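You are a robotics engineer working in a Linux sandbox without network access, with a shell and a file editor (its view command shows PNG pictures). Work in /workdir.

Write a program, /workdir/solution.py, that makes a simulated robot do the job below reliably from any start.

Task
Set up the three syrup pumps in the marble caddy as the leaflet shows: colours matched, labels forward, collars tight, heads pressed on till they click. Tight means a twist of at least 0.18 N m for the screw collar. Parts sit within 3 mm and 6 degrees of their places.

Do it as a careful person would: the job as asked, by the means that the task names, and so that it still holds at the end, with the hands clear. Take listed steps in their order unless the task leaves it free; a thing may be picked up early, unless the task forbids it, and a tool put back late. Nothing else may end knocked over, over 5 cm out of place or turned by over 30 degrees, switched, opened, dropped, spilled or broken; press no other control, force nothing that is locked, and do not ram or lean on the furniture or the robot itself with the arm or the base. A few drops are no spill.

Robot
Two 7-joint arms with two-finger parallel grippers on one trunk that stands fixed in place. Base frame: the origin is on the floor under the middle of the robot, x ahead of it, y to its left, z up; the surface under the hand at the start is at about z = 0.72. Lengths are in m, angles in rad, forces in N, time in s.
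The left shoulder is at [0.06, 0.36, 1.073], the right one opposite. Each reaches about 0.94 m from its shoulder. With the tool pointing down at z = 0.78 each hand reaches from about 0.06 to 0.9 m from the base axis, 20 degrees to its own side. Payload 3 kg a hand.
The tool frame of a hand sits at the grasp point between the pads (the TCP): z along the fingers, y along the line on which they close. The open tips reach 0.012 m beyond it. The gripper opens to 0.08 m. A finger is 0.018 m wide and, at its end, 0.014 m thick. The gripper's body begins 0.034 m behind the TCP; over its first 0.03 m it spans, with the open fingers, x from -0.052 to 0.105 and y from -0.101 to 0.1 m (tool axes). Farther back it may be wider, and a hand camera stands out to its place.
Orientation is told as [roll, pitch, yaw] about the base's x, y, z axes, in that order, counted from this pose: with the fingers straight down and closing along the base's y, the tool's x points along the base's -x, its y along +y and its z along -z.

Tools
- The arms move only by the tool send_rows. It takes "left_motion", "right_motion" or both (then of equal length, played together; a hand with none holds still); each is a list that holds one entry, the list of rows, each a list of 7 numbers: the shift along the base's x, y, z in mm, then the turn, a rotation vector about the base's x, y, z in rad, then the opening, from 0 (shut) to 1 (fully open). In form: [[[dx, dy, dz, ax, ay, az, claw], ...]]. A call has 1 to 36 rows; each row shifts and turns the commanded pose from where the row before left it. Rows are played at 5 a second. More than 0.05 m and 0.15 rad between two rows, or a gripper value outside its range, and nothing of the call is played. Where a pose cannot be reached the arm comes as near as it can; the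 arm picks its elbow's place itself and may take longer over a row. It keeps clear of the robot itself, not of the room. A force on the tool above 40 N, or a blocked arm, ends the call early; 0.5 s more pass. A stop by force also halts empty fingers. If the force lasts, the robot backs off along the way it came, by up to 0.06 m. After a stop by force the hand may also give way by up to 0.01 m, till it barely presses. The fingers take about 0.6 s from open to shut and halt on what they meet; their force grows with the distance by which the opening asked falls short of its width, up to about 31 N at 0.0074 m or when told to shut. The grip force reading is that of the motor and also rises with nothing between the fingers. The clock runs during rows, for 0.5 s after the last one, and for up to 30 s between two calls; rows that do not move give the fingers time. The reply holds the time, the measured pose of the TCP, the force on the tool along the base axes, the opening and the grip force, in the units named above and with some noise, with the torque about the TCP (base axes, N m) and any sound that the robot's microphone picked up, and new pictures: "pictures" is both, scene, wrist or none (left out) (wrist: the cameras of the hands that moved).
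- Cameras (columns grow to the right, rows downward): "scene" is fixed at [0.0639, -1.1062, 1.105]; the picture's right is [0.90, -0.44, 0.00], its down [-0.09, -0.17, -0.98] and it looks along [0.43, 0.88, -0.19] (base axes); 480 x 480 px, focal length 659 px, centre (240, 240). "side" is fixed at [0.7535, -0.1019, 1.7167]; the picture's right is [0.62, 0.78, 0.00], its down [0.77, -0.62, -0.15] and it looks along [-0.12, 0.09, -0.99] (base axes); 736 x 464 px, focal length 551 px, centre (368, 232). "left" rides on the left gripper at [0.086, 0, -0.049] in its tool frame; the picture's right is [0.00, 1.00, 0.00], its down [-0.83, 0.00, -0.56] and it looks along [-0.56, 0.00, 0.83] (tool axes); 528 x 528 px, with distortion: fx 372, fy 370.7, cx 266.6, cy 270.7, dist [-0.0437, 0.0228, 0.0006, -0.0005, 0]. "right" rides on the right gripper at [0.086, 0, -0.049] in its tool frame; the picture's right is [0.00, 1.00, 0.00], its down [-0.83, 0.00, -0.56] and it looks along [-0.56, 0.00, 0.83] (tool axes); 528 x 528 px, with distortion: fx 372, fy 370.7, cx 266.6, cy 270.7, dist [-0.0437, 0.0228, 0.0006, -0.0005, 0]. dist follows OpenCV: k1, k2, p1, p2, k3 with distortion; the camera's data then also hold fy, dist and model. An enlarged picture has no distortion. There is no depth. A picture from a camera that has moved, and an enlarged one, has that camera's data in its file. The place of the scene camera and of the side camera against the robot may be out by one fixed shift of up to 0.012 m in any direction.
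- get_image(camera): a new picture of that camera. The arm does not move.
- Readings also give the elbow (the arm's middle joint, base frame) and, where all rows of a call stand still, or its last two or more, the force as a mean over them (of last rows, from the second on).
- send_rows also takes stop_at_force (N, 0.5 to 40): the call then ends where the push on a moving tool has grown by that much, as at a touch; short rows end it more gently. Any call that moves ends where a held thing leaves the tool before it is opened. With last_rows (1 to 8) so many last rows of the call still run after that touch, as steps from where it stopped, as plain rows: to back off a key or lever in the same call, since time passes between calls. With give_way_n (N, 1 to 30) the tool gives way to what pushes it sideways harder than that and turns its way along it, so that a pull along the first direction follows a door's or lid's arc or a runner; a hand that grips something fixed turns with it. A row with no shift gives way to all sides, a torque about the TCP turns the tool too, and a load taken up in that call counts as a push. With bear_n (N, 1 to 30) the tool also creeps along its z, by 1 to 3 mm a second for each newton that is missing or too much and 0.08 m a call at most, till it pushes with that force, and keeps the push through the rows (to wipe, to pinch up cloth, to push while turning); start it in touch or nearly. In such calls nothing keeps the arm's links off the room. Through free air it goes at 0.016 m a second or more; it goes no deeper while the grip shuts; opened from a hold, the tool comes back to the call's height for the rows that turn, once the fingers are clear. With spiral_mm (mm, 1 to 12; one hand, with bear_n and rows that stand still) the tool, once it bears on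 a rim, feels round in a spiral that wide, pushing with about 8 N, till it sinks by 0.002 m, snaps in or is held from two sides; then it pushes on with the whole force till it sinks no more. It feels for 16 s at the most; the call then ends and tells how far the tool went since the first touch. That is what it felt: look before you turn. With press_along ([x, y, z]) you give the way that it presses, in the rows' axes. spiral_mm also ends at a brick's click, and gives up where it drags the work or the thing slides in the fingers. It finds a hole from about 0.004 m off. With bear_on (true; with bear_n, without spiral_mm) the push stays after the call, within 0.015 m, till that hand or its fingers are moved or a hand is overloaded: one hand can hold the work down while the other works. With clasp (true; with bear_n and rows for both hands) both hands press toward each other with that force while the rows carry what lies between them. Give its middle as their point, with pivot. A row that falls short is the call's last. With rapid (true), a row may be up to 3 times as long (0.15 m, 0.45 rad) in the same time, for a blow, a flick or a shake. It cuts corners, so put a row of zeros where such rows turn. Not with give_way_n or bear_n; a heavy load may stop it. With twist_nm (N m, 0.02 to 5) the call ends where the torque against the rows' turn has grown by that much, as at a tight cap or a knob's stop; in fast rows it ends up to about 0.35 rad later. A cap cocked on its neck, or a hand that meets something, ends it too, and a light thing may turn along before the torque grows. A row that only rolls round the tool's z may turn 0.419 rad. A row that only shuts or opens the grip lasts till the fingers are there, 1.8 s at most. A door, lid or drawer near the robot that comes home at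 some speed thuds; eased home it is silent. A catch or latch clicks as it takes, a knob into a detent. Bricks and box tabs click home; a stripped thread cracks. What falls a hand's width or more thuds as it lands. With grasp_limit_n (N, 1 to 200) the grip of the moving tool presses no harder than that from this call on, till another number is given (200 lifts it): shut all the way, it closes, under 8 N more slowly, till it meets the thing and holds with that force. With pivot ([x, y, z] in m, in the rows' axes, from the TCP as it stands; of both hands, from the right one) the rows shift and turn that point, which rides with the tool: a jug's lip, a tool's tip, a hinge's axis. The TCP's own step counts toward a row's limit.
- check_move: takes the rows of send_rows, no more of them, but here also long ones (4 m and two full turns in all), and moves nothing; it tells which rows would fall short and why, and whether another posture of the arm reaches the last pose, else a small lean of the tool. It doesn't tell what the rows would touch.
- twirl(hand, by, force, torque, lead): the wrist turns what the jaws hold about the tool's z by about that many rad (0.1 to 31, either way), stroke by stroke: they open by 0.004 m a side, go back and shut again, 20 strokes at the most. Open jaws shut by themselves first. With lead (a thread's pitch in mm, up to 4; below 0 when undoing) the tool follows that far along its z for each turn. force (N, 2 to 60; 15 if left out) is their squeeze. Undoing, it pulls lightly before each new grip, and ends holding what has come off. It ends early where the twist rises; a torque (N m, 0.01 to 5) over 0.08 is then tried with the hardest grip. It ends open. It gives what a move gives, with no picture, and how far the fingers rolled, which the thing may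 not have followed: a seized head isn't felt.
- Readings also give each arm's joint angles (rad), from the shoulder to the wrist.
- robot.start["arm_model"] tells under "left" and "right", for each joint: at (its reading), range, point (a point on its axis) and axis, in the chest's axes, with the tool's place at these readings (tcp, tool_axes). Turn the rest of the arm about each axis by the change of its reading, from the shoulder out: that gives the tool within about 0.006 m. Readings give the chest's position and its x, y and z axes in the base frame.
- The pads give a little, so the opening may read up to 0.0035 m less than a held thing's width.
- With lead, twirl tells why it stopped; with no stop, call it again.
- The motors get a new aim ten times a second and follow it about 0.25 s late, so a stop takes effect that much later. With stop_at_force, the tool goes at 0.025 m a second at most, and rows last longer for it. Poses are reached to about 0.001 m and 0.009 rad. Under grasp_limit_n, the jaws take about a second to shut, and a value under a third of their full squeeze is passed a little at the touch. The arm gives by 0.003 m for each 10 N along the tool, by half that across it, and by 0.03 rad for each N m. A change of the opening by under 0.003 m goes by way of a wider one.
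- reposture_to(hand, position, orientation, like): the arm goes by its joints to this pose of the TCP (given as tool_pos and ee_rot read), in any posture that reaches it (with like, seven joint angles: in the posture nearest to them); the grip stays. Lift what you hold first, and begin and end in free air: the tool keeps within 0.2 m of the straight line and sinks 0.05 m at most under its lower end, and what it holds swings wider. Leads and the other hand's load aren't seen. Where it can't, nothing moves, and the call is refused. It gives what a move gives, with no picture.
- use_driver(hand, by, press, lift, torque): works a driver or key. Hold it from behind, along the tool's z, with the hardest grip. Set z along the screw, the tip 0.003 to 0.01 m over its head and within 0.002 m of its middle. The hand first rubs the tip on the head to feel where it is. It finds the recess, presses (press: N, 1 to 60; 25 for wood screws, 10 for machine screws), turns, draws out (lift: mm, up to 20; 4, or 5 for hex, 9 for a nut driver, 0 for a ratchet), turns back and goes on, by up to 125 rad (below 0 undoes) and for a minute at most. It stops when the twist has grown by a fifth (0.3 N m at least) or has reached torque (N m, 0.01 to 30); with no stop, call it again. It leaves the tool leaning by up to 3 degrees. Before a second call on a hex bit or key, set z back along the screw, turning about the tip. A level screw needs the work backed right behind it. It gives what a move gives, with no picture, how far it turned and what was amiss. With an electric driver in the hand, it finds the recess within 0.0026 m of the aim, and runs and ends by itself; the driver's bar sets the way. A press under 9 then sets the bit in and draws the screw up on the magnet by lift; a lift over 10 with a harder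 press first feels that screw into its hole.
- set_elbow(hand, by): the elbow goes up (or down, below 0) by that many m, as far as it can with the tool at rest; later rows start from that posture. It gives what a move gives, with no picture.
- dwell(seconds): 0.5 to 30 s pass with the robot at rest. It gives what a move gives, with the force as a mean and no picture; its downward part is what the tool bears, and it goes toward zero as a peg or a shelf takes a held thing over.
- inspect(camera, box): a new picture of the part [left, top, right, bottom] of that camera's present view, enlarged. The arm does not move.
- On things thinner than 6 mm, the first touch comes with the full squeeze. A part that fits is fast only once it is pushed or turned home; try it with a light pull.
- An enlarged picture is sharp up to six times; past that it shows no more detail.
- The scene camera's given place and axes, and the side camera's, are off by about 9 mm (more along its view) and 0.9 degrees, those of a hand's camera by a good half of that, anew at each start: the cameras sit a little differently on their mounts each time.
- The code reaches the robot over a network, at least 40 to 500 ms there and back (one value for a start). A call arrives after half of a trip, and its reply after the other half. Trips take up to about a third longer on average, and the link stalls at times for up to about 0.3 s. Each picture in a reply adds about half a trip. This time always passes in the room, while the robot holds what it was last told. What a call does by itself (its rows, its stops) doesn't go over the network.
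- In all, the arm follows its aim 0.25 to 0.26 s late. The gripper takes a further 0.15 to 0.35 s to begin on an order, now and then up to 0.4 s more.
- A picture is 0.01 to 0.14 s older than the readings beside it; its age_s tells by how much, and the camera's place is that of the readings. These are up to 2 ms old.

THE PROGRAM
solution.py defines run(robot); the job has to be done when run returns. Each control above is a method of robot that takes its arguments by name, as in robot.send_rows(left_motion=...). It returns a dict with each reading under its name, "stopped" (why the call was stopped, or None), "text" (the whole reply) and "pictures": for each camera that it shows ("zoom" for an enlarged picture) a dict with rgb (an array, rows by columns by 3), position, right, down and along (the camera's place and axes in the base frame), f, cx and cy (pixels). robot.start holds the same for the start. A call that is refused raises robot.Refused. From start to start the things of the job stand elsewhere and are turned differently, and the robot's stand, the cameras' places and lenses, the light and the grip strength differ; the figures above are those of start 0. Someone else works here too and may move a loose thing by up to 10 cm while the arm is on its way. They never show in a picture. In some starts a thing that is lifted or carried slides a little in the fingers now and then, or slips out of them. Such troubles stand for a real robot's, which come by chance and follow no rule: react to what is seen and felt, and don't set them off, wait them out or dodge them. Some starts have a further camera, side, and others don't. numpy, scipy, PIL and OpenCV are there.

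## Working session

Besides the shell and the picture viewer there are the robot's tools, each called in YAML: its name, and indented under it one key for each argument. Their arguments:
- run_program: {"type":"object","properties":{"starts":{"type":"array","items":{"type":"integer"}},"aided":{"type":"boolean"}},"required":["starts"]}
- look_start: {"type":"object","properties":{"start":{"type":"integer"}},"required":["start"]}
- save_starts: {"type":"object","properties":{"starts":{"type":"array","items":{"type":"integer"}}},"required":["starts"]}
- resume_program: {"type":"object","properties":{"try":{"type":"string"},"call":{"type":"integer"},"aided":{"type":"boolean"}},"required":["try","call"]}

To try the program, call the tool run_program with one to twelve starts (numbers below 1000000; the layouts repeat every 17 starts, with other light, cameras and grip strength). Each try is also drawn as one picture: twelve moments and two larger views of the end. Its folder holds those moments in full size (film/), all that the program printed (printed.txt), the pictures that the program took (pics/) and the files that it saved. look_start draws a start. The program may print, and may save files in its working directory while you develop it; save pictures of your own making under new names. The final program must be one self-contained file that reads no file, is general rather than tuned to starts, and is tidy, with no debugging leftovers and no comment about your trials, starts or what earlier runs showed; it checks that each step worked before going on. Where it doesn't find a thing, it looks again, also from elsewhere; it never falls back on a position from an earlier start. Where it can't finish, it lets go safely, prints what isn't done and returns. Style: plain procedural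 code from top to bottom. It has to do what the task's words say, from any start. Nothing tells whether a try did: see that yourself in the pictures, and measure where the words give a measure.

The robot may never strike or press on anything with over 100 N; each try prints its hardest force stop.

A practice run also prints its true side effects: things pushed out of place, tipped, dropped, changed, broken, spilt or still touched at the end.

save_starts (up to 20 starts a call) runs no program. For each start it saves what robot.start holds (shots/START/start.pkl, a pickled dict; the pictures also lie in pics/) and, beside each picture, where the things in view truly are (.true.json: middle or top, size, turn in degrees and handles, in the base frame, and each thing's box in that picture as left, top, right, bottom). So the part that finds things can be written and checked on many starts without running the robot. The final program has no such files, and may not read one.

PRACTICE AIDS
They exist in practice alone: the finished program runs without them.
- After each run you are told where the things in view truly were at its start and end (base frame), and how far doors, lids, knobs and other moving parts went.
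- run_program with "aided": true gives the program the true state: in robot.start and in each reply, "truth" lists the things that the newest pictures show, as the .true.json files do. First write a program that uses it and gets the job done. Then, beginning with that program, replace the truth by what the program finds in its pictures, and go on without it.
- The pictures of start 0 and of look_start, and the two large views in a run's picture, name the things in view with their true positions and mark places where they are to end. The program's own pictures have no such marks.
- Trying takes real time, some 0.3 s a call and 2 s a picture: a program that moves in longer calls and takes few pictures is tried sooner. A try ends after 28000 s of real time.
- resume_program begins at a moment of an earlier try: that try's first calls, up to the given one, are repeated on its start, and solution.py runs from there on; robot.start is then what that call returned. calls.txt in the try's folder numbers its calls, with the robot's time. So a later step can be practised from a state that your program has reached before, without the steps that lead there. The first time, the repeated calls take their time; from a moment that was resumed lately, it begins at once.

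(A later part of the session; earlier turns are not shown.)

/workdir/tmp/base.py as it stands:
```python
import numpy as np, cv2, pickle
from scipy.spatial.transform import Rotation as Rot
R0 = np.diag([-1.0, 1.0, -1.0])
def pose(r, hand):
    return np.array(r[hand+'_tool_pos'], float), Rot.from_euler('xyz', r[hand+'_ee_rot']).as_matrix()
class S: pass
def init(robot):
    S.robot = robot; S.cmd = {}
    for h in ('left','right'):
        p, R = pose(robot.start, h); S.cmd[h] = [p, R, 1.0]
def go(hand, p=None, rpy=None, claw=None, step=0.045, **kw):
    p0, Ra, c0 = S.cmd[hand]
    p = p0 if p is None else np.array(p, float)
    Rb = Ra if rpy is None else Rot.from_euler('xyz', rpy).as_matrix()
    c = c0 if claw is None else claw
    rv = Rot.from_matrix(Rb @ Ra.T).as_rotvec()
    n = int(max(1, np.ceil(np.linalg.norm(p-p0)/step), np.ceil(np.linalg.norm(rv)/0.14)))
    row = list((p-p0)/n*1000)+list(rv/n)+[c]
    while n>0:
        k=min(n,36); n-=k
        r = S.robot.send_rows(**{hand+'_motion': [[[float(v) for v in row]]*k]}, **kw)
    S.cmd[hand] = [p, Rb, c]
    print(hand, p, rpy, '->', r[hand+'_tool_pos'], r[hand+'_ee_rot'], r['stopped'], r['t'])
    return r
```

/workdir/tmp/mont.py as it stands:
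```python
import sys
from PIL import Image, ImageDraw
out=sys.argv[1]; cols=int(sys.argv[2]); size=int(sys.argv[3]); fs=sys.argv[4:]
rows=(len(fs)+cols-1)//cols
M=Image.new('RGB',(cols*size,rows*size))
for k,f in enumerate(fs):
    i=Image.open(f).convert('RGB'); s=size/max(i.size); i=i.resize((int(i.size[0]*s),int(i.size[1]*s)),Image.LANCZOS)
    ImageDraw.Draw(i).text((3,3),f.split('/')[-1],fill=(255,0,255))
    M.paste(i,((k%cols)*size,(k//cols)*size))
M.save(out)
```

View /workdir/runs/003_start3/pics/000_side.png

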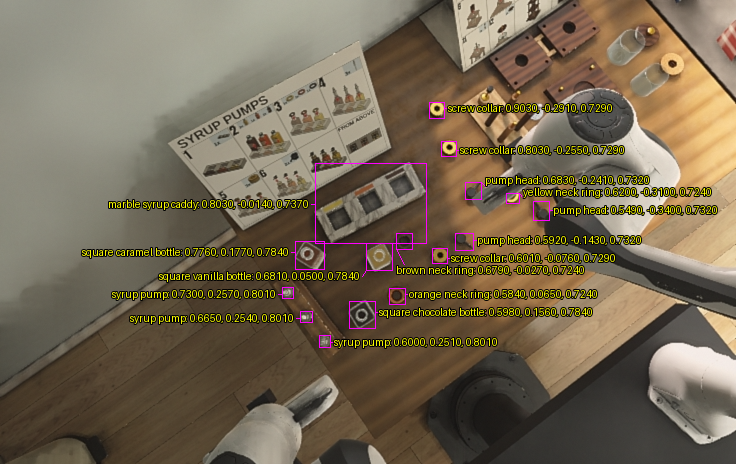

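```bash
cd /workdir; cat tmp/base.py > solution.py; cat >> solution.py <<'E'
def go2(targets, **kw):
    rows={}; n=1; d={}
    for h,(p,rpy) in targets.items():
        p0,Ra,c=S.cmd[h]; p=np.array(p,float); Rb=Rot.from_euler('xyz',rpy).as_matrix()
        rv=Rot.from_matrix(Rb@Ra.T).as_rotvec(); d[h]=(p-p0,rv); S.cmd[h]=[p,Rb,c]
        n=int(max(n,np.ceil(np.linalg.norm(p-p0)/0.045), np.ceil(np.linalg.norm(rv)/0.14)))
    for h,(dp,rv) in d.items():
        rows[h+'_motion']=[[[float(v) for v in list(dp/n*1000)+list(rv/n)+[1.0]]]*n+[[0,0,0,0,0,0,1.0]]*2]
    r=S.robot.send_rows(**rows,**kw)
    for h in targets: print(h, targets[h], r[h+'_tool_pos'], r[h+'_ee_rot'], r[h+'_joint angles'], r['stopped'])
    return r
def run(robot):
    init(robot)
    log=[]
    park={'left':([0.36,0.46,1.06],[0,0,0]),'right':([0.36,-0.46,1.06],[0,0,0])}
    for h,sg,o in (('right',-1,'left'),('left',1,'right')):
        for x,y,z,pitch,yaw in ((0.46,0.27,1.03,0.45,0.0),(0.47,0.07,1.03,0.45,-0.3),(0.50,-0.06,1.03,0.35,-0.6),(0.66,0.02,1.03,0.2,-0.4),(0.67,0.22,1.03,0.25,0.0),(0.64,0.14,1.00,0.1,0.9),(0.62,0.20,1.00,0.05,-1.3)):
            r=go2({h:([x,y*sg,z],[0,pitch,yaw*sg]),o:park[o]})
            r=robot.get_image(camera=h)
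            log.append((h,r['pictures'][h]))
    print(r['text'], r.keys())
    print(robot.check_move(left_motion=[[[400,0,-100,0,0,0,1]]])['text'])
    pickle.dump(log,open('log.pkl','wb'))
E
```

```text
(no output)
```

run_program:
  starts: [0,1,9]

```text
start 0: the program ran to its end; ended at 45 s after 29 calls; force stops 0; side effects: none; picture: runs/004_start0/film.png
truly, at the start (base frame, m): marble syrup caddy middle [0.655, -0.055, 0.737], turned -90.0 degrees; square chocolate bottle middle [0.67, 0.138, 0.784], turned 92.0 degrees; brown neck ring middle [0.467, -0.108, 0.724], turned -105.0 degrees; syrup pump middle [0.58, 0.203, 0.801], turned -90.0 degrees; square caramel bottle middle [0.754, 0.022, 0.784], turned 0.0 degrees; orange neck ring middle [0.54, -0.068, 0.724], turned -141.0 degrees; syrup pump middle [0.645, 0.203, 0.801], turned -90.0 degrees; square vanilla bottle middle [0.503, 0.114, 0.784], turned 60.0 degrees; yellow neck ring middle [0.775, -0.147, 0.724], turned 0.0 degrees; syrup pump middle [0.71, 0.203, 0.801], turned -90.0 degrees; screw collar middle [0.697, -0.318, 0.729], turned -134.0 degrees; pump head middle [0.591, -0.331, 0.732], turned 15.0 degrees; screw collar middle [0.561, -0.241, 0.729], turned -19.0 degrees; pump head middle [0.459, -0.273, 0.732], turned 94.0 degrees; screw collar middle [0.522, 0.002, 0.729], turned -136.0 degrees; pump head middle [0.673, -0.231, 0.732], turned 18.0 degrees
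truly, at the end (base frame, m): marble syrup caddy middle [0.655, -0.055, 0.737], turned -90.0 degrees; square chocolate bottle middle [0.67, 0.138, 0.784], turned 92.0 degrees; brown neck ring middle [0.467, -0.108, 0.724], turned -105.0 degrees; syrup pump middle [0.58, 0.203, 0.801], turned -90.0 degrees; square caramel bottle middle [0.754, 0.022, 0.784], turned 0.0 degrees; orange neck ring middle [0.54, -0.068, 0.724], turned -141.0 degrees; syrup pump middle [0.645, 0.203, 0.801], turned -90.0 degrees; square vanilla bottle middle [0.503, 0.114, 0.784], turned 60.0 degrees; yellow neck ring middle [0.775, -0.147, 0.724], turned 0.0 degrees; syrup pump middle [0.71, 0.203, 0.801], turned -90.0 degrees; screw collar middle [0.697, -0.318, 0.729], turned -134.0 degrees; pump head middle [0.591, -0.331, 0.732], turned 15.0 degrees; screw collar middle [0.561, -0.241, 0.729], turned -19.0 degrees; pump head middle [0.459, -0.273, 0.732], turned 94.0 degrees; screw collar middle [0.522, 0.002, 0.729], turned -136.0 degrees; pump head middle [0.673, -0.231, 0.732], turned 18.0 degrees
.178] None
right ([0.62, -0.2, 1.0], [0, 0.05, 1.3]) [0.619, -0.2018, 1.0004] [0.002, 0.049, 1.302] [0.122, 0.188, 0.171, 2.012, -0.089, 0.974, -0.96] None
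left ([0.36, 0.46, 1.06], [0, 0, 0]) [0.359, 0.4603, 1.0582] [0.0, 0.0, 0.0] [-0.091, -0.761, -0.22, 2.772, -0.168, 1.124, -0.178] None
left ([0.46, 0.27, 1.03], [0, 0.45, 0.0]) [0.4585, 0.2697, 1.0295] [0.0, 0.449, 0.0] [0.143, -0.099, 0.042, 2.251, 0.084, 1.431, 0.152] None
right ([0.36, -0.46, 1.06], [0, 0, 0]) [0.3578, -0.4641, 1.0591] [0.0, 0.0, -0.002] [-0.265, -0.745, -0.066, 2.772, -0.051, 1.115, -0.29] None
left ([0.47, 0.07, 1.03], [0, 0.45, -0.3]) [0.4698, 0.0714, 1.0295] [0.0, 0.451, -0.295] [0.34, 0.169, 0.239, 1.925, 0.086, 1.487, 0.264] None
right ([0.36, -0.46, 1.06], [0, 0, 0]) [0.3578, -0.464, 1.0591] [0.0, 0.0, -0.002] [-0.265, -0.745, -0.066, 2.772, -0.051, 1.117, -0.29] None
left ([0.5, -0.06, 1.03], [0, 0.35, -0.6]) [0.5015, -0.0574, 1.0295] [0.002, 0.349, -0.599] [0.483, 0.454, 0.318, 1.527, -0.072, 1.525, 0.213] None
right ([0.36, -0.46, 1.06], [0, 0, 0]) [0.3579, -0.4639, 1.0591] [0.0, 0.0, -0.002] [-0.264, -0.745, -0.066, 2.772, -0.051, 1.117, -0.29] None
left ([0.66, 0.02, 1.03], [0, 0.2, -0.4]) [0.6656, 0.0217, 1.0345] [0.0, 0.199, -0.402] [0.367, 0.654, 0.206, 1.19, -0.098, 1.506, 0.157] None
right ([0.36, -0.46, 1.06], [0, 0, 0]) [0.3579, -0.4638, 1.0591] [0.0, 0.0, -0.002] [-0.265, -0.745, -0.066, 2.772, -0.051, 1.117, -0.29] None
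left ([0.67, 0.22, 1.03], [0, 0.25, 0.0]) [0.6714, 0.2207, 1.0304] [-0.002, 0.246, -0.002] [0.134, 0.426, 0.089, 1.55, 0.017, 1.408, 0.215] None
right ([0.36, -0.46, 1.06], [0, 0, 0]) [0.3577, -0.4636, 1.0591] [0.0, 0.002, -0.002] [-0.265, -0.747, -0.066, 2.772, -0.051, 1.117, -0.29] None
left ([0.64, 0.14, 1.0], [0, 0.1, 0.9]) [0.6406, 0.1408, 1.0005] [0.001, 0.105, 0.899] [0.304, 0.304, 0.035, 1.843, 0.103, 1.033, 1.183] None
right ([0.36, -0.46, 1.06], [0, 0, 0]) [0.3576, -0.4637, 1.0591] [0.0, 0.0, -0.002] [-0.264, -0.747, -0.066, 2.772, -0.051, 1.117, -0.29] None
left ([0.62, 0.2, 1.0], [0, 0.05, -1.3]) [0.6202, 0.2006, 0.9996] [0.0, 0.056, -1.3] [0.091, 0.195, 0.208, 2.005, -0.105, 0.976, -0.946] None
right ([0.36, -0.46, 1.06], [0, 0, 0]) [0.3577, -0.4636, 1.0591] [0.0, 0.0, -0.002] [-0.264, -0.747, -0.066, 2.772, -0.051, 1.117, -0.29] None
taken dict_keys(['stopped', 'text', 'taken', 'pictures'])
left hand would fall short: row 1 (row 1: the arm is stretched; short by 0.184 m and 0.0 rad; no clear posture reaches the last pose from here)

start 1: the program ran to its end; ended at 39 s after 29 calls; force stops 0; side effects: none; picture: runs/004_start1/film.png
truly, at the start (base frame, m): marble syrup caddy middle [0.703, 0.087, 0.737], turned -93.0 degrees; square chocolate bottle middle [0.447, 0.307, 0.784], turned 15.0 degrees; brown neck ring middle [0.831, 0.022, 0.724], turned -159.0 degrees; syrup pump middle [0.558, 0.288, 0.801], turned -77.0 degrees; square caramel bottle middle [0.612, 0.108, 0.784], turned 12.0 degrees; orange neck ring middle [0.853, 0.109, 0.724], turned 18.0 degrees; syrup pump middle [0.621, 0.303, 0.801], turned -77.0 degrees; square vanilla bottle middle [0.82, 0.189, 0.784], turned -165.0 degrees; yellow neck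 ring middle [0.524, -0.065, 0.724], turned 41.0 degrees; syrup pump middle [0.684, 0.318, 0.801], turned -77.0 degrees; screw collar middle [0.661, -0.102, 0.729], turned 116.0 degrees; pump head middle [0.603, 0.014, 0.732], turned 22.0 degrees; screw collar middle [0.794, 0.083, 0.729], turned -99.0 degrees; pump head middle [0.448, -0.063, 0.732], turned 43.0 degrees; screw collar middle [0.743, -0.121, 0.729], turned 149.0 degrees; pump head middle [0.849, -0.147, 0.732], turned 50.0 degrees
truly, at the end (base frame, m): marble syrup caddy middle [0.703, 0.087, 0.737], turned -93.0 degrees; square chocolate bottle middle [0.447, 0.307, 0.784], turned 15.0 degrees; brown neck ring middle [0.831, 0.022, 0.724], turned -159.0 degrees; syrup pump middle [0.558, 0.288, 0.801], turned -77.0 degrees; square caramel bottle middle [0.612, 0.108, 0.784], turned 12.0 degrees; orange neck ring middle [0.853, 0.109, 0.724], turned 18.0 degrees; syrup pump middle [0.621, 0.303, 0.801], turned -77.0 degrees; square vanilla bottle middle [0.82, 0.189, 0.784], turned -165.0 degrees; yellow neck ring middle [0.524, -0.065, 0.724], turned 41.0 degrees; syrup pump middle [0.684, 0.318, 0.801], turned -77.0 degrees; screw collar middle [0.661, -0.102, 0.729], turned 116.0 degrees; pump head middle [0.603, 0.014, 0.732], turned 22.0 degrees; screw collar middle [0.794, 0.083, 0.729], turned -99.0 degrees; pump head middle [0.448, -0.063, 0.732], turned 43.0 degrees; screw collar middle [0.743, -0.121, 0.729], turned 149.0 degrees; pump head middle [0.849, -0.147, 0.732], turned 50.0 degrees
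[0, 0.05, 1.3]) [0.6192, -0.2008, 0.9992] [0.002, 0.051, 1.297] [0.255, 0.19, 0.035, 2.011, -0.059, 0.972, -0.974] None
left ([0.36, 0.46, 1.06], [0, 0, 0]) [0.3602, 0.4594, 1.0611] [0.0, 0.0, 0.0] [-0.199, -0.749, -0.115, 2.765, -0.087, 1.122, -0.244] None
left ([0.46, 0.27, 1.03], [0, 0.45, 0.0]) [0.46, 0.27, 1.0307] [0.003, 0.447, 0.002] [0.007, -0.098, 0.173, 2.246, 0.091, 1.435, 0.145] None
right ([0.36, -0.46, 1.06], [0, 0, 0]) [0.3569, -0.4635, 1.0586] [-0.001, -0.002, 0.002] [-0.145, -0.761, -0.18, 2.775, -0.14, 1.121, -0.216] None
left ([0.47, 0.07, 1.03], [0, 0.45, -0.3]) [0.47, 0.0713, 1.0309] [-0.002, 0.454, -0.3] [0.22, 0.176, 0.367, 1.918, 0.066, 1.492, 0.276] None
right ([0.36, -0.46, 1.06], [0, 0, 0]) [0.357, -0.4637, 1.0586] [-0.003, -0.002, 0.002] [-0.145, -0.761, -0.18, 2.775, -0.14, 1.121, -0.216] None
left ([0.5, -0.06, 1.03], [0, 0.35, -0.6]) [0.4993, -0.059, 1.0287] [0.002, 0.349, -0.6] [0.394, 0.469, 0.435, 1.529, -0.119, 1.527, 0.246] None
right ([0.36, -0.46, 1.06], [0, 0, 0]) [0.3573, -0.4633, 1.0586] [-0.003, -0.002, 0.002] [-0.145, -0.761, -0.178, 2.775, -0.14, 1.121, -0.216] None
left ([0.66, 0.02, 1.03], [0, 0.2, -0.4]) [0.6602, 0.0216, 1.0298] [0.004, 0.197, -0.396] [0.295, 0.644, 0.312, 1.237, -0.155, 1.482, 0.197] None
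right ([0.36, -0.46, 1.06], [0, 0, 0]) [0.3575, -0.4631, 1.0585] [-0.003, -0.002, 0.002] [-0.145, -0.759, -0.178, 2.775, -0.138, 1.121, -0.216] None
left ([0.67, 0.22, 1.03], [0, 0.25, 0.0]) [0.6689, 0.2209, 1.0317] [-0.004, 0.25, -0.002] [0.047, 0.424, 0.195, 1.555, -0.019, 1.412, 0.239] None
right ([0.36, -0.46, 1.06], [0, 0, 0]) [0.3573, -0.4631, 1.0585] [-0.003, -0.002, 0.002] [-0.145, -0.761, -0.178, 2.775, -0.14, 1.121, -0.216] None
left ([0.64, 0.14, 1.0], [0, 0.1, 0.9]) [0.6401, 0.1405, 1.001] [-0.001, 0.101, 0.897] [0.213, 0.302, 0.136, 1.85, 0.066, 1.025, 1.206] None
right ([0.36, -0.46, 1.06], [0, 0, 0]) [0.3572, -0.4632, 1.0585] [-0.003, -0.002, 0.002] [-0.145, -0.761, -0.178, 2.775, -0.14, 1.121, -0.216] None
left ([0.62, 0.2, 1.0], [0, 0.05, -1.3]) [0.6194, 0.201, 0.9995] [0.0, 0.052, -1.302] [-0.005, 0.197, 0.307, 2.009, -0.126, 0.976, -0.934] None
right ([0.36, -0.46, 1.06], [0, 0, 0]) [0.3573, -0.4631, 1.0585] [-0.003, -0.002, 0.002] [-0.145, -0.761, -0.178, 2.775, -0.138, 1.121, -0.216] None
taken dict_keys(['stopped', 'text', 'taken', 'pictures'])
left hand would fall short: row 1 (row 1: the arm is stretched; short by 0.183 m and 0.0 rad; no clear posture reaches the last pose from here)

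start 9: the program ran to its end; ended at 36 s after 29 calls; force stops 0; side effects: none; picture: runs/004_start9/film.png
truly, at the start (base frame, m): marble syrup caddy middle [0.539, -0.025, 0.737], turned 164.0 degrees; square chocolate bottle middle [0.837, 0.15, 0.784], turned 1.0 degrees; brown neck ring middle [0.834, -0.203, 0.724], turned 104.0 degrees; syrup pump middle [0.552, 0.185, 0.801], turned -88.0 degrees; square caramel bottle middle [0.733, 0.087, 0.784], turned 65.0 degrees; orange neck ring middle [0.834, 0.002, 0.724], turned -30.0 degrees; syrup pump middle [0.617, 0.187, 0.801], turned -88.0 degrees; square vanilla bottle middle [0.729, -0.029, 0.784], turned 158.0 degrees; yellow neck ring middle [0.635, -0.227, 0.724], turned 24.0 degrees; syrup pump middle [0.682, 0.19, 0.801], turned -88.0 degrees; screw collar middle [0.846, -0.352, 0.729], turned 132.0 degrees; pump head middle [0.581, -0.139, 0.732], turned -78.0 degrees; screw collar middle [0.484, -0.221, 0.729], turned 54.0 degrees; pump head middle [0.699, -0.352, 0.732], turned 103.0 degrees; screw collar middle [0.74, -0.228, 0.729], turned 26.0 degrees; pump head middle [0.814, -0.095, 0.732], turned 111.0 degrees
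truly, at the end (base frame, m): marble syrup caddy middle [0.539, -0.025, 0.737], turned 164.0 degrees; square chocolate bottle middle [0.837, 0.15, 0.784], turned 1.0 degrees; brown neck ring middle [0.834, -0.203, 0.724], turned 104.0 degrees; syrup pump middle [0.552, 0.185, 0.801], turned -88.0 degrees; square caramel bottle middle [0.733, 0.087, 0.784], turned 65.0 degrees; orange neck ring middle [0.834, 0.002, 0.724], turned -30.0 degrees; syrup pump middle [0.617, 0.187, 0.801], turned -88.0 degrees; square vanilla bottle middle [0.729, -0.029, 0.784], turned 158.0 degrees; yellow neck ring middle [0.635, -0.227, 0.724], turned 24.0 degrees; syrup pump middle [0.682, 0.19, 0.801], turned -88.0 degrees; screw collar middle [0.846, -0.352, 0.729], turned 132.0 degrees; pump head middle [0.581, -0.139, 0.732], turned -78.0 degrees; screw collar middle [0.484, -0.221, 0.729], turned 54.0 degrees; pump head middle [0.699, -0.352, 0.732], turned 103.0 degrees; screw collar middle [0.74, -0.228, 0.729], turned 26.0 degrees; pump head middle [0.814, -0.095, 0.732], turned 111.0 degrees
206] None
right ([0.62, -0.2, 1.0], [0, 0.05, 1.3]) [0.6195, -0.2023, 1.0] [-0.002, 0.052, 1.3] [0.131, 0.188, 0.162, 2.012, -0.093, 0.972, -0.956] None
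left ([0.36, 0.46, 1.06], [0, 0, 0]) [0.3585, 0.4598, 1.0572] [0.0, 0.0, 0.0] [-0.136, -0.756, -0.176, 2.775, -0.134, 1.119, -0.206] None
left ([0.46, 0.27, 1.03], [0, 0.45, 0.0]) [0.4595, 0.2706, 1.0319] [-0.002, 0.45, 0.002] [0.084, -0.098, 0.096, 2.243, 0.089, 1.44, 0.147] None
right ([0.36, -0.46, 1.06], [0, 0, 0]) [0.3609, -0.4586, 1.0617] [0.005, 0.0, 0.002] [-0.25, -0.742, -0.065, 2.761, -0.044, 1.124, -0.279] None
left ([0.47, 0.07, 1.03], [0, 0.45, -0.3]) [0.4729, 0.07, 1.0283] [0.003, 0.452, -0.302] [0.291, 0.185, 0.293, 1.909, 0.07, 1.491, 0.269] None
right ([0.36, -0.46, 1.06], [0, 0, 0]) [0.3608, -0.459, 1.0617] [0.004, 0.0, 0.002] [-0.25, -0.744, -0.066, 2.761, -0.045, 1.124, -0.279] None
left ([0.5, -0.06, 1.03], [0, 0.35, -0.6]) [0.5047, -0.0588, 1.033] [0.002, 0.352, -0.599] [0.449, 0.473, 0.365, 1.499, -0.094, 1.545, 0.225] None
right ([0.36, -0.46, 1.06], [0, 0, 0]) [0.3611, -0.4584, 1.0616] [0.004, 0.0, 0.002] [-0.25, -0.742, -0.065, 2.761, -0.044, 1.124, -0.279] None
left ([0.66, 0.02, 1.03], [0, 0.2, -0.4]) [0.6612, 0.0197, 1.0304] [0.0, 0.199, -0.399] [0.337, 0.646, 0.253, 1.22, -0.12, 1.491, 0.178] None
right ([0.36, -0.46, 1.06], [0, 0, 0]) [0.361, -0.4585, 1.0617] [0.004, 0.0, 0.002] [-0.25, -0.742, -0.065, 2.761, -0.044, 1.124, -0.279] None
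left ([0.67, 0.22, 1.03], [0, 0.25, 0.0]) [0.671, 0.2197, 1.0285] [0.0, 0.249, -0.003] [0.099, 0.431, 0.134, 1.548, 0.0, 1.408, 0.225] None
right ([0.36, -0.46, 1.06], [0, 0, 0]) [0.3611, -0.4586, 1.0617] [0.004, 0.002, 0.002] [-0.25, -0.742, -0.065, 2.761, -0.045, 1.124, -0.279] None
left ([0.64, 0.14, 1.0], [0, 0.1, 0.9]) [0.6404, 0.141, 0.9995] [0.001, 0.1, 0.901] [0.267, 0.304, 0.077, 1.847, 0.082, 1.028, 1.197] None
right ([0.36, -0.46, 1.06], [0, 0, 0]) [0.361, -0.4586, 1.0617] [0.004, 0.0, 0.002] [-0.25, -0.742, -0.065, 2.761, -0.045, 1.124, -0.279] None
left ([0.62, 0.2, 1.0], [0, 0.05, -1.3]) [0.6198, 0.2004, 1.0002] [0.002, 0.047, -1.302] [0.049, 0.194, 0.25, 2.011, -0.108, 0.969, -0.946] None
right ([0.36, -0.46, 1.06], [0, 0, 0]) [0.3611, -0.4584, 1.0617] [0.004, 0.0, 0.002] [-0.25, -0.742, -0.065, 2.761, -0.044, 1.124, -0.279] None
taken dict_keys(['stopped', 'text', 'taken', 'pictures'])
left hand would fall short: row 1 (row 1: the arm is stretched; short by 0.184 m and 0.0 rad; no clear posture reaches the last pose from here)
```

```bash
cd /workdir; ls -d --full-time runs/004*; ls runs/004_start1; python3 tmp/mont.py tmp/a.png 5 400 $(ls runs/004_start1/pics/*.png | grep -v 000_ ); head -3 runs/004_start1/printed.txt | cut -c1-200
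```

```text
drwxr-xr-x 4 agent agent 4096 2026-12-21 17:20:52.291034405 +0000 runs/004_start0
drwxr-xr-x 4 agent agent 4096 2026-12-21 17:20:52.291034405 +0000 runs/004_start1
drwxr-xr-x 4 agent agent 4096 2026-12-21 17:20:46.675034211 +0000 runs/004_start9
calls.txt
film
film.png
log.pkl
pics
printed.txt
solution.py
right ([0.46, -0.27, 1.03], [0, 0.45, -0.0]) [0.4601, -0.268, 1.0325] [-0.003, 0.45, 0.002] [0.321, -0.098, -0.129, 2.239, 0.068, 1.44, 0.168] None
left ([0.36, 0.46, 1.06], [0, 0, 0]) [0.3604, 0.4595, 1.0607] [0.0, 0.0, 0.002] [-0.199, -0.747, -0.115, 2.765, -0.087, 1.121, -0.244] None
right ([0.47, -0.07, 1.03], [0, 0.45, 0.3]) [0.4701, -0.071, 1.0305] [-0.002, 0.449, 0.302] [0.499, 0.166, 0.073, 1.92, 0.105, 1.492, 0.241] None
```

View /workdir/tmp/a.png

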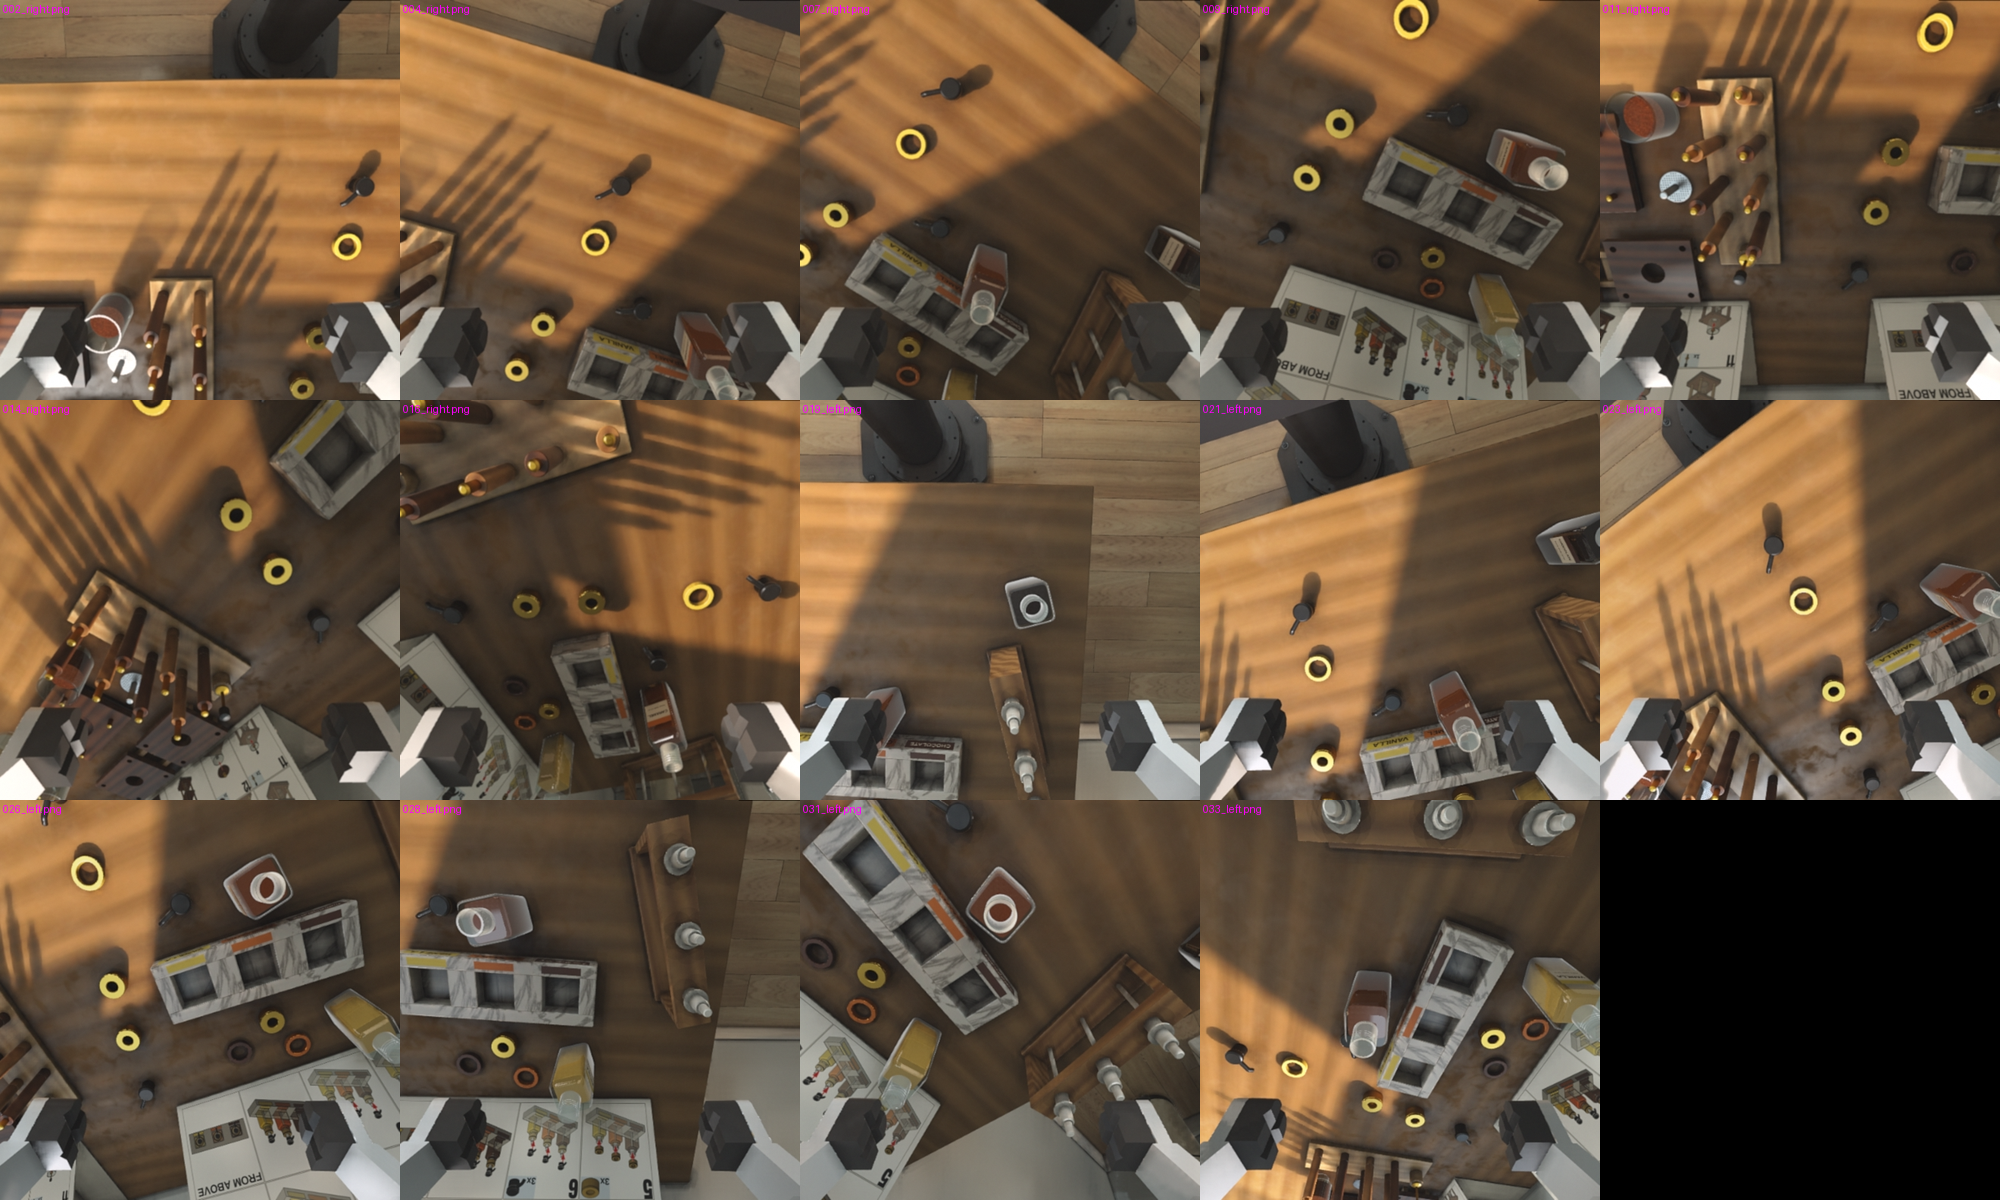

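```bash
cd /workdir; cat > tmp/cal.py <<'E'
import numpy as np, cv2, pickle, sys, time
from scipy.spatial.transform import Rotation as Rot
from scipy.optimize import least_squares
def view(hand,pic):
    K=np.array([[pic['f'],0,pic['cx']],[0,pic.get('fy',pic['f']),pic['cy']],[0,0,1.]])
    R=np.column_stack([pic['right'],pic['down'],pic['along']]); R=Rot.from_matrix(R).as_matrix()
    return dict(hand=hand,rgb=pic['rgb'],K=K,D=np.array(pic.get('dist',np.zeros(5)),float),R0=R,p0=np.array(pic['position'],float))
def feats(v):
    g=cv2.cvtColor(v['rgb'],cv2.COLOR_RGB2GRAY).astype(np.float32)
    g=np.log(g+12); g=g-cv2.GaussianBlur(g,(0,0),25)
    g=np.clip(128+g*110,0,255).astype(np.uint8)
    m=np.full(g.shape,255,np.uint8); m[385:,:125]=0; m[385:,405:]=0; m[:4]=0
    k,d=cv2.SIFT_create(1500,contrastThreshold=0.015,enable_precise_upscale=True).detectAndCompute(g,m)
    pts=np.array([q.pt for q in k]); n=cv2.undistortPoints(pts[:,None],v['K'],v['D'])[:,0]
    r=np.c_[n,np.ones(len(n))]; v['rays']=r/np.linalg.norm(r,axis=1)[:,None]; v['desc']=np.sqrt(d/d.sum(1,keepdims=True)); v['size']=np.array([q.size for q in k])
def poses(V,x):
    R=[];p=[]
    for v in V:
        c=x[:6] if v['hand']=='left' else x[6:12]
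        R.append(v['R0']@Rot.from_rotvec(c[3:]).as_matrix()); p.append(v['p0']+v['R0']@c[:3])
    return np.array(R),np.array(p)
def tri(R,p,i,j,a,b):
    da=np.einsum('nij,nj->ni',R[i],a); db=np.einsum('nij,nj->ni',R[j],b); t=p[j]-p[i]
    n=np.cross(da,db); nn=(n*n).sum(1)+1e-12
    s=(np.cross(t,db)*n).sum(1)/nn; u=(np.cross(t,da)*n).sum(1)/nn
    e=(t*n).sum(1)/np.sqrt(nn)/np.hypot(s,u)*372
    return e,(p[i]+da*s[:,None]+p[j]+db*u[:,None])/2,s,u
def calib(V):
    for v in V: feats(v)
    M=[]
    for i in range(len(V)):
        for j in range(i):
            s=V[i]['desc']@V[j]['desc'].T; b=s.argmax(1); top=np.partition(s,-2,axis=1)[:,-2:]
            ok=(1-top[:,1]<0.64*(1-top[:,0]))&(s.argmax(0)[b]==np.arange(len(b)))
            a=np.nonzero(ok)[0]; b=b[a]
            M.append(np.c_[np.full(len(a),i),np.full(len(a),j),V[i]['rays'][a],V[j]['rays'][b],V[i]['size'][a]])
    M=np.vstack(M); x=np.zeros(12)
    for gate,fs in ((15,3),(4,1),(1.5,0.3)):
        i,j=M[:,0].astype(int),M[:,1].astype(int)
        e,X,s,u=tri(*poses(V,x),i,j,M[:,2:5],M[:,5:8])
        ok=(abs(e)<gate)&(s>0.1)&(u>0.1)&(X[:,2]>-0.1)&(M[:,8]<12)
        m=M[ok];i=i[ok];j=j[ok]
        sol=least_squares(lambda x:np.r_[tri(*poses(V,x),i,j,m[:,2:5],m[:,5:8])[0],x/np.tile([.02]*3+[.04]*3,2)],x,loss='cauchy',f_scale=fs,x_scale=0.01)
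        x=sol.x
    e,X,s,u=tri(*poses(V,x),i,j,m[:,2:5],m[:,5:8])
    cov=np.linalg.inv(sol.jac.T@sol.jac)*0.3**2
    R,p=poses(V,x)
    for v,r,q in zip(V,R,p): v['R']=r; v['p']=q
    return x,e,X,np.sqrt(np.diag(cov))
if __name__=='__main__':
    np.set_printoptions(precision=2,suppress=True,linewidth=200)
    for d in sys.argv[1:]:
        V=[view(*l) for l in pickle.load(open(d+'/log.pkl','rb'))]
        t=time.time(); x,e,X,sd=calib(V)
        z=X[:,2]; print(d,len(e),np.median(abs(e)),time.time()-t); print(x*1000); print(sd*1000)
        for z0 in (0.72,0.754):
            zz=z[abs(z-z0)<0.004]; print('  z',len(zz),np.median(zz),np.median(abs(zz-np.median(zz))))
E
python3 tmp/cal.py runs/004_start*
```

```text
runs/004_start0 4051 0.1784944439108594 3.8920774459838867
[-1.79 -1.11  1.77  2.25 -1.84 -5.47  1.45  1.97 10.57  2.16 -6.48 -9.24]
[0.11 0.17 0.16 0.36 0.28 0.11 0.09 0.16 0.16 0.33 0.24 0.09]
  z 275 0.7206296733228789 0.0013635280667534388
  z 2457 0.7541175137868604 0.0006080331723494758
runs/004_start1 3117 0.220577049828234 4.620265245437622
[  2.49  -2.    -1.76   1.39  10.52 -12.21   0.71   1.12   6.49  -2.42  -0.02  15.08]
[0.12 0.2  0.2  0.35 0.33 0.12 0.15 0.19 0.21 0.36 0.38 0.13]
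  z 384 0.7197202395309122 0.001304141143397941
  z 1673 0.7526473952489402 0.0007678909172857962
runs/004_start9 2727 0.20582087985286718 4.045553207397461
[-3.05  5.13 -0.22 11.54 11.    7.26 -0.83  1.89  4.6  -0.17 -3.44  4.59]
[0.14 0.16 0.15 0.36 0.33 0.14 0.12 0.18 0.15 0.41 0.31 0.13]
  z 186 0.7188672705184981 0.0015561549985799727
  z 1585 0.7522805070157949 0.0005470683033533819
```

```bash
cd /workdir; cat > tmp/cal2.py <<'E'
from cal import *
np.set_printoptions(precision=2,suppress=True,linewidth=200)
def matches(V):
    M=[]
    for i in range(len(V)):
        for j in range(i):
            s=V[i]['desc']@V[j]['desc'].T; b=s.argmax(1); top=np.partition(s,-2,axis=1)[:,-2:]
            ok=(1-top[:,1]<0.64*(1-top[:,0]))&(s.argmax(0)[b]==np.arange(len(b)))
            a=np.nonzero(ok)[0]; b=b[a]
            M.append(np.c_[np.full(len(a),i),np.full(len(a),j),V[i]['rays'][a],V[j]['rays'][b],V[i]['size'][a]])
    return np.vstack(M)
for d in sys.argv[1:]:
    L=pickle.load(open(d+'/log.pkl','rb'))
    V=[view(*l) for l in L]; print(d, V[0]['K'].ravel()[[0,2,4,5]],V[-1]['K'].ravel()[[0,2,4,5]],V[0]['D']*100,V[-1]['D']*100,[l[1]['age_s'] for l in L])
    x,e,X,sd=calib(V); M=matches(V)
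    i,j=M[:,0].astype(int),M[:,1].astype(int)
    e,X,s,u=tri(*poses(V,x),i,j,M[:,2:5],M[:,5:8]); ok=(abs(e)<1.5)&(s>0.1)&(u>0.1)&(X[:,2]>-0.1)&(M[:,8]<12)
    m=M[ok];i=i[ok];j=j[ok]; hand=np.array([v['hand']=='right' for v in V]).astype(int)
    def adj(r,k,y):
        n=r[:,:2]/r[:,2:]; c=y.reshape(2,4)[hand[k]]; r2=(n*n).sum(1)[:,None]
        n=n*(1+c[:,:1]+c[:,3:]*r2)+c[:,1:3]; r=np.c_[n,np.ones(len(n))]; return r/np.linalg.norm(r,axis=1)[:,None]
    def f1(x): return tri(*poses(V,x),i,j,adj(m[:,2:5],i,x[12:]),adj(m[:,5:8],j,x[12:]))
    def f2(x):
        R,p=poses(V,x); y=x[12:].reshape(-1,6); return tri(Rot.from_rotvec(y[:,3:]).as_matrix()@R,p+y[:,:3],i,j,m[:,2:5],m[:,5:8])
    print('base',np.median(abs(e[ok])))
    for f,n,w in ((f1,8,10),(f2,6*len(V),300)):
        sol=least_squares(lambda x:np.r_[f(x)[0],x[12:]*w],np.r_[x,np.zeros(n)],loss='cauchy',f_scale=0.3,x_scale=0.01)
        e,X,s,u=f(sol.x); z=X[:,2]; print(np.median(abs(e)),sol.x[:12]*1000, np.median(z[abs(z-.754)<.004])*1000); print((sol.x[12:]*1000).reshape(2 if n==8 else -1,4 if n==8 else 6).T)
E
python3 tmp/cal2.py runs/004_start[19]
```

```text
runs/004_start1 [372.  266.6 370.7 270.7] [372.  266.6 370.7 270.7] [-4.37  2.28  0.06 -0.05  0.  ] [-4.37  2.28  0.06 -0.05  0.  ] [0.046, 0.038, 0.031, 0.03, 0.049, 0.022, 0.04, 0.051, 0.037, 0.022, 0.041, 0.037, 0.033, 0.031]
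base 0.2205579391197583
0.2123360990926269 [  2.77  -3.75  -0.17   3.19  11.56 -12.41   1.51  -0.51   8.03  -0.97   0.62  14.72] 752.3590151776275
[[ 3.28  3.65]
 [-2.13 -2.75]
 [ 6.12  5.43]
 [ 0.48 -1.19]]
0.16161927902272982 [  1.63  -0.88  -3.71   1.91  12.2  -12.85  -0.02   1.23   4.79  -3.22   0.17  14.85] 754.6289246686435
[[-0.3  -0.11  0.23  0.4   0.12 -0.38  0.25  0.03 -0.19 -0.04 -0.08 -0.13 -0.32  0.95]
 [-0.49  0.25 -0.06  0.64  0.34  0.44 -0.07  0.11 -0.06 -0.2  -0.39  0.02 -0.3  -0.11]
 [-0.19  0.02 -0.26  0.6   0.27 -0.69  0.18 -0.82 -0.23 -0.23  0.05  0.3   0.13  1.23]
 [-0.13 -0.02  0.75 -0.19  0.    0.19 -0.08  0.01 -0.55 -0.26  0.06  0.26  0.11 -0.03]
 [-0.13  0.02  0.2   1.06 -0.3  -4.76 -0.76  0.26  0.01 -0.06 -0.31  0.15  0.31  3.17]
 [ 0.21  0.69  0.15 -0.51 -0.33 -0.58  0.28  0.12 -0.55 -0.26  0.3   0.23 -0.4   1.22]]
runs/004_start9 [372.  266.6 370.7 270.7] [372.  266.6 370.7 270.7] [-4.37  2.28  0.06 -0.05  0.  ] [-4.37  2.28  0.06 -0.05  0.  ] [0.046, 0.055, 0.037, 0.041, 0.054, 0.038, 0.054, 0.038, 0.027, 0.032, 0.046, 0.026, 0.047, 0.05]
base 0.2049013341427298
0.18535554536368304 [-3.23  3.08  0.8  13.37 12.27  7.36 -1.26  0.33  4.92  0.54 -4.72  4.49] 752.1719581869498
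[[ 1.   -0.24]
 [-1.17  2.97]
 [ 7.19  4.78]
 [ 3.26  1.96]]
0.13470165885543361 [-2.63  5.2  -1.54 10.87 10.48  6.33 -0.45  2.15  3.16 -0.93 -4.11  4.82] 753.656234255157
[[-0.12 -0.32  0.21  0.21 -0.25 -0.16  0.31  0.06 -0.07  0.04  0.05 -0.3   0.01  0.32]
 [ 0.24 -0.05  0.3  -0.01  0.18 -0.1  -0.01  0.18 -0.26 -0.54  0.15  0.18 -0.35 -0.03]
 [-0.05 -0.22 -0.1  -0.01  0.35  0.04  0.08 -0.24 -0.17  0.    0.31  0.06  0.06 -0.07]
 [-0.11  0.37 -0.34 -0.34 -0.17  0.41  0.53 -0.17  0.03  0.13 -0.19 -0.21  0.3   0.06]
 [ 0.15 -0.05  0.42  0.2  -0.65 -0.22 -0.21  0.07  0.33  0.04 -0.08 -0.49  0.36  0.13]
 [ 0.1   0.08  0.15  0.13 -0.58  0.22 -0.25 -0.18 -0.2  -0.17 -0.12  0.3   0.13  0.37]]
```

```bash
cd /workdir; sed -i "s/^    print(hand, p, rpy.*$//" tmp/base.py; cat tmp/base.py > solution.py; cat >> solution.py <<'E'
def run(robot):
    init(robot); log=[]; f=open('out.txt','w')
    def rows(rs,**kw):
        return robot.send_rows(right_motion=[rs],**kw)
    def rec(tag,r):
        log.append((tag,r)); 
        print(tag,r['t'],r['right_tool_pos'],r['right_ee_rot'],r['right_force'],r['pictures']['right']['position'] if 'right' in r.get('pictures',{}) else '',file=f)
    Z=[0,0,0,0,0,0,1.0]
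    go('left',[0.36,0.46,1.06],[0,0,0])
    P=np.array([0.63,-0.10,0.93])
    for d,rp in (([0.08,0,0],[0,0,0]),([-0.08,0,0],[0,0,0]),([0,0.08,0],[0,0,0.5]),([0,-0.08,0],[0,0,-0.5]),([0,0,0.08],[0,0.3,0]),([0,0,0.02],[0,-0.3,0])):
        go('right',P+d,rp)
        rec('arrive',go('right',P,[0,0,0],pictures='wrist'))
        rec('wait',rows([Z],pictures='wrist'))
        rec('wait',rows([Z]*5,pictures='wrist'))
    for k in range(6): rec('step .5x',rows([[0.5,0,0,0,0,0,1.0]],pictures='wrist'))
    for k in range(6): rec('step -.5x',rows([[-0.5,0,0,0,0,0,1.0]],pictures='wrist'))
    for k in range(6): rec('step .5y',rows([[0,0.5,0,0,0,0,1.0]],pictures='wrist'))
    for k in range(6): rec('step -.5y',rows([[0,-0.5,0,0,0,0,1.0]],pictures='wrist'))
    pickle.dump(log,open('log.pkl','wb')); f.close()
E
```

```text
(no output)
```

run_program:
  starts: [0]

```text
start 0: the program ran to its end; ended at 72 s after 49 calls; force stops 0; side effects: none; picture: runs/005_start0/film.png
truly, at the start (base frame, m): marble syrup caddy middle [0.655, -0.055, 0.737], turned -90.0 degrees; square chocolate bottle middle [0.67, 0.138, 0.784], turned 92.0 degrees; brown neck ring middle [0.467, -0.108, 0.724], turned -105.0 degrees; syrup pump middle [0.58, 0.203, 0.801], turned -90.0 degrees; square caramel bottle middle [0.754, 0.022, 0.784], turned 0.0 degrees; orange neck ring middle [0.54, -0.068, 0.724], turned -141.0 degrees; syrup pump middle [0.645, 0.203, 0.801], turned -90.0 degrees; square vanilla bottle middle [0.503, 0.114, 0.784], turned 60.0 degrees; yellow neck ring middle [0.775, -0.147, 0.724], turned 0.0 degrees; syrup pump middle [0.71, 0.203, 0.801], turned -90.0 degrees; screw collar middle [0.697, -0.318, 0.729], turned -134.0 degrees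; pump head middle [0.591, -0.331, 0.732], turned 15.0 degrees; screw collar middle [0.561, -0.241, 0.729], turned -19.0 degrees; pump head middle [0.459, -0.273, 0.732], turned 94.0 degrees; screw collar middle [0.522, 0.002, 0.729], turned -136.0 degrees; pump head middle [0.673, -0.231, 0.732], turned 18.0 degrees
truly, at the end (base frame, m): marble syrup caddy middle [0.655, -0.055, 0.737], turned -90.0 degrees; square chocolate bottle middle [0.67, 0.138, 0.784], turned 92.0 degrees; brown neck ring middle [0.467, -0.108, 0.724], turned -105.0 degrees; syrup pump middle [0.58, 0.203, 0.801], turned -90.0 degrees; square caramel bottle middle [0.754, 0.022, 0.784], turned 0.0 degrees; orange neck ring middle [0.54, -0.068, 0.724], turned -141.0 degrees; syrup pump middle [0.645, 0.203, 0.801], turned -90.0 degrees; square vanilla bottle middle [0.503, 0.114, 0.784], turned 60.0 degrees; yellow neck ring middle [0.775, -0.147, 0.724], turned 0.0 degrees; syrup pump middle [0.71, 0.203, 0.801], turned -90.0 degrees; screw collar middle [0.697, -0.318, 0.729], turned -134.0 degrees; pump head middle [0.591, -0.331, 0.732], turned 15.0 degrees; screw collar middle [0.561, -0.241, 0.729], turned -19.0 degrees; pump head middle [0.459, -0.273, 0.732], turned 94.0 degrees; screw collar middle [0.522, 0.002, 0.729], turned -136.0 degrees; pump head middle [0.673, -0.231, 0.732], turned 18.0 degrees
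```

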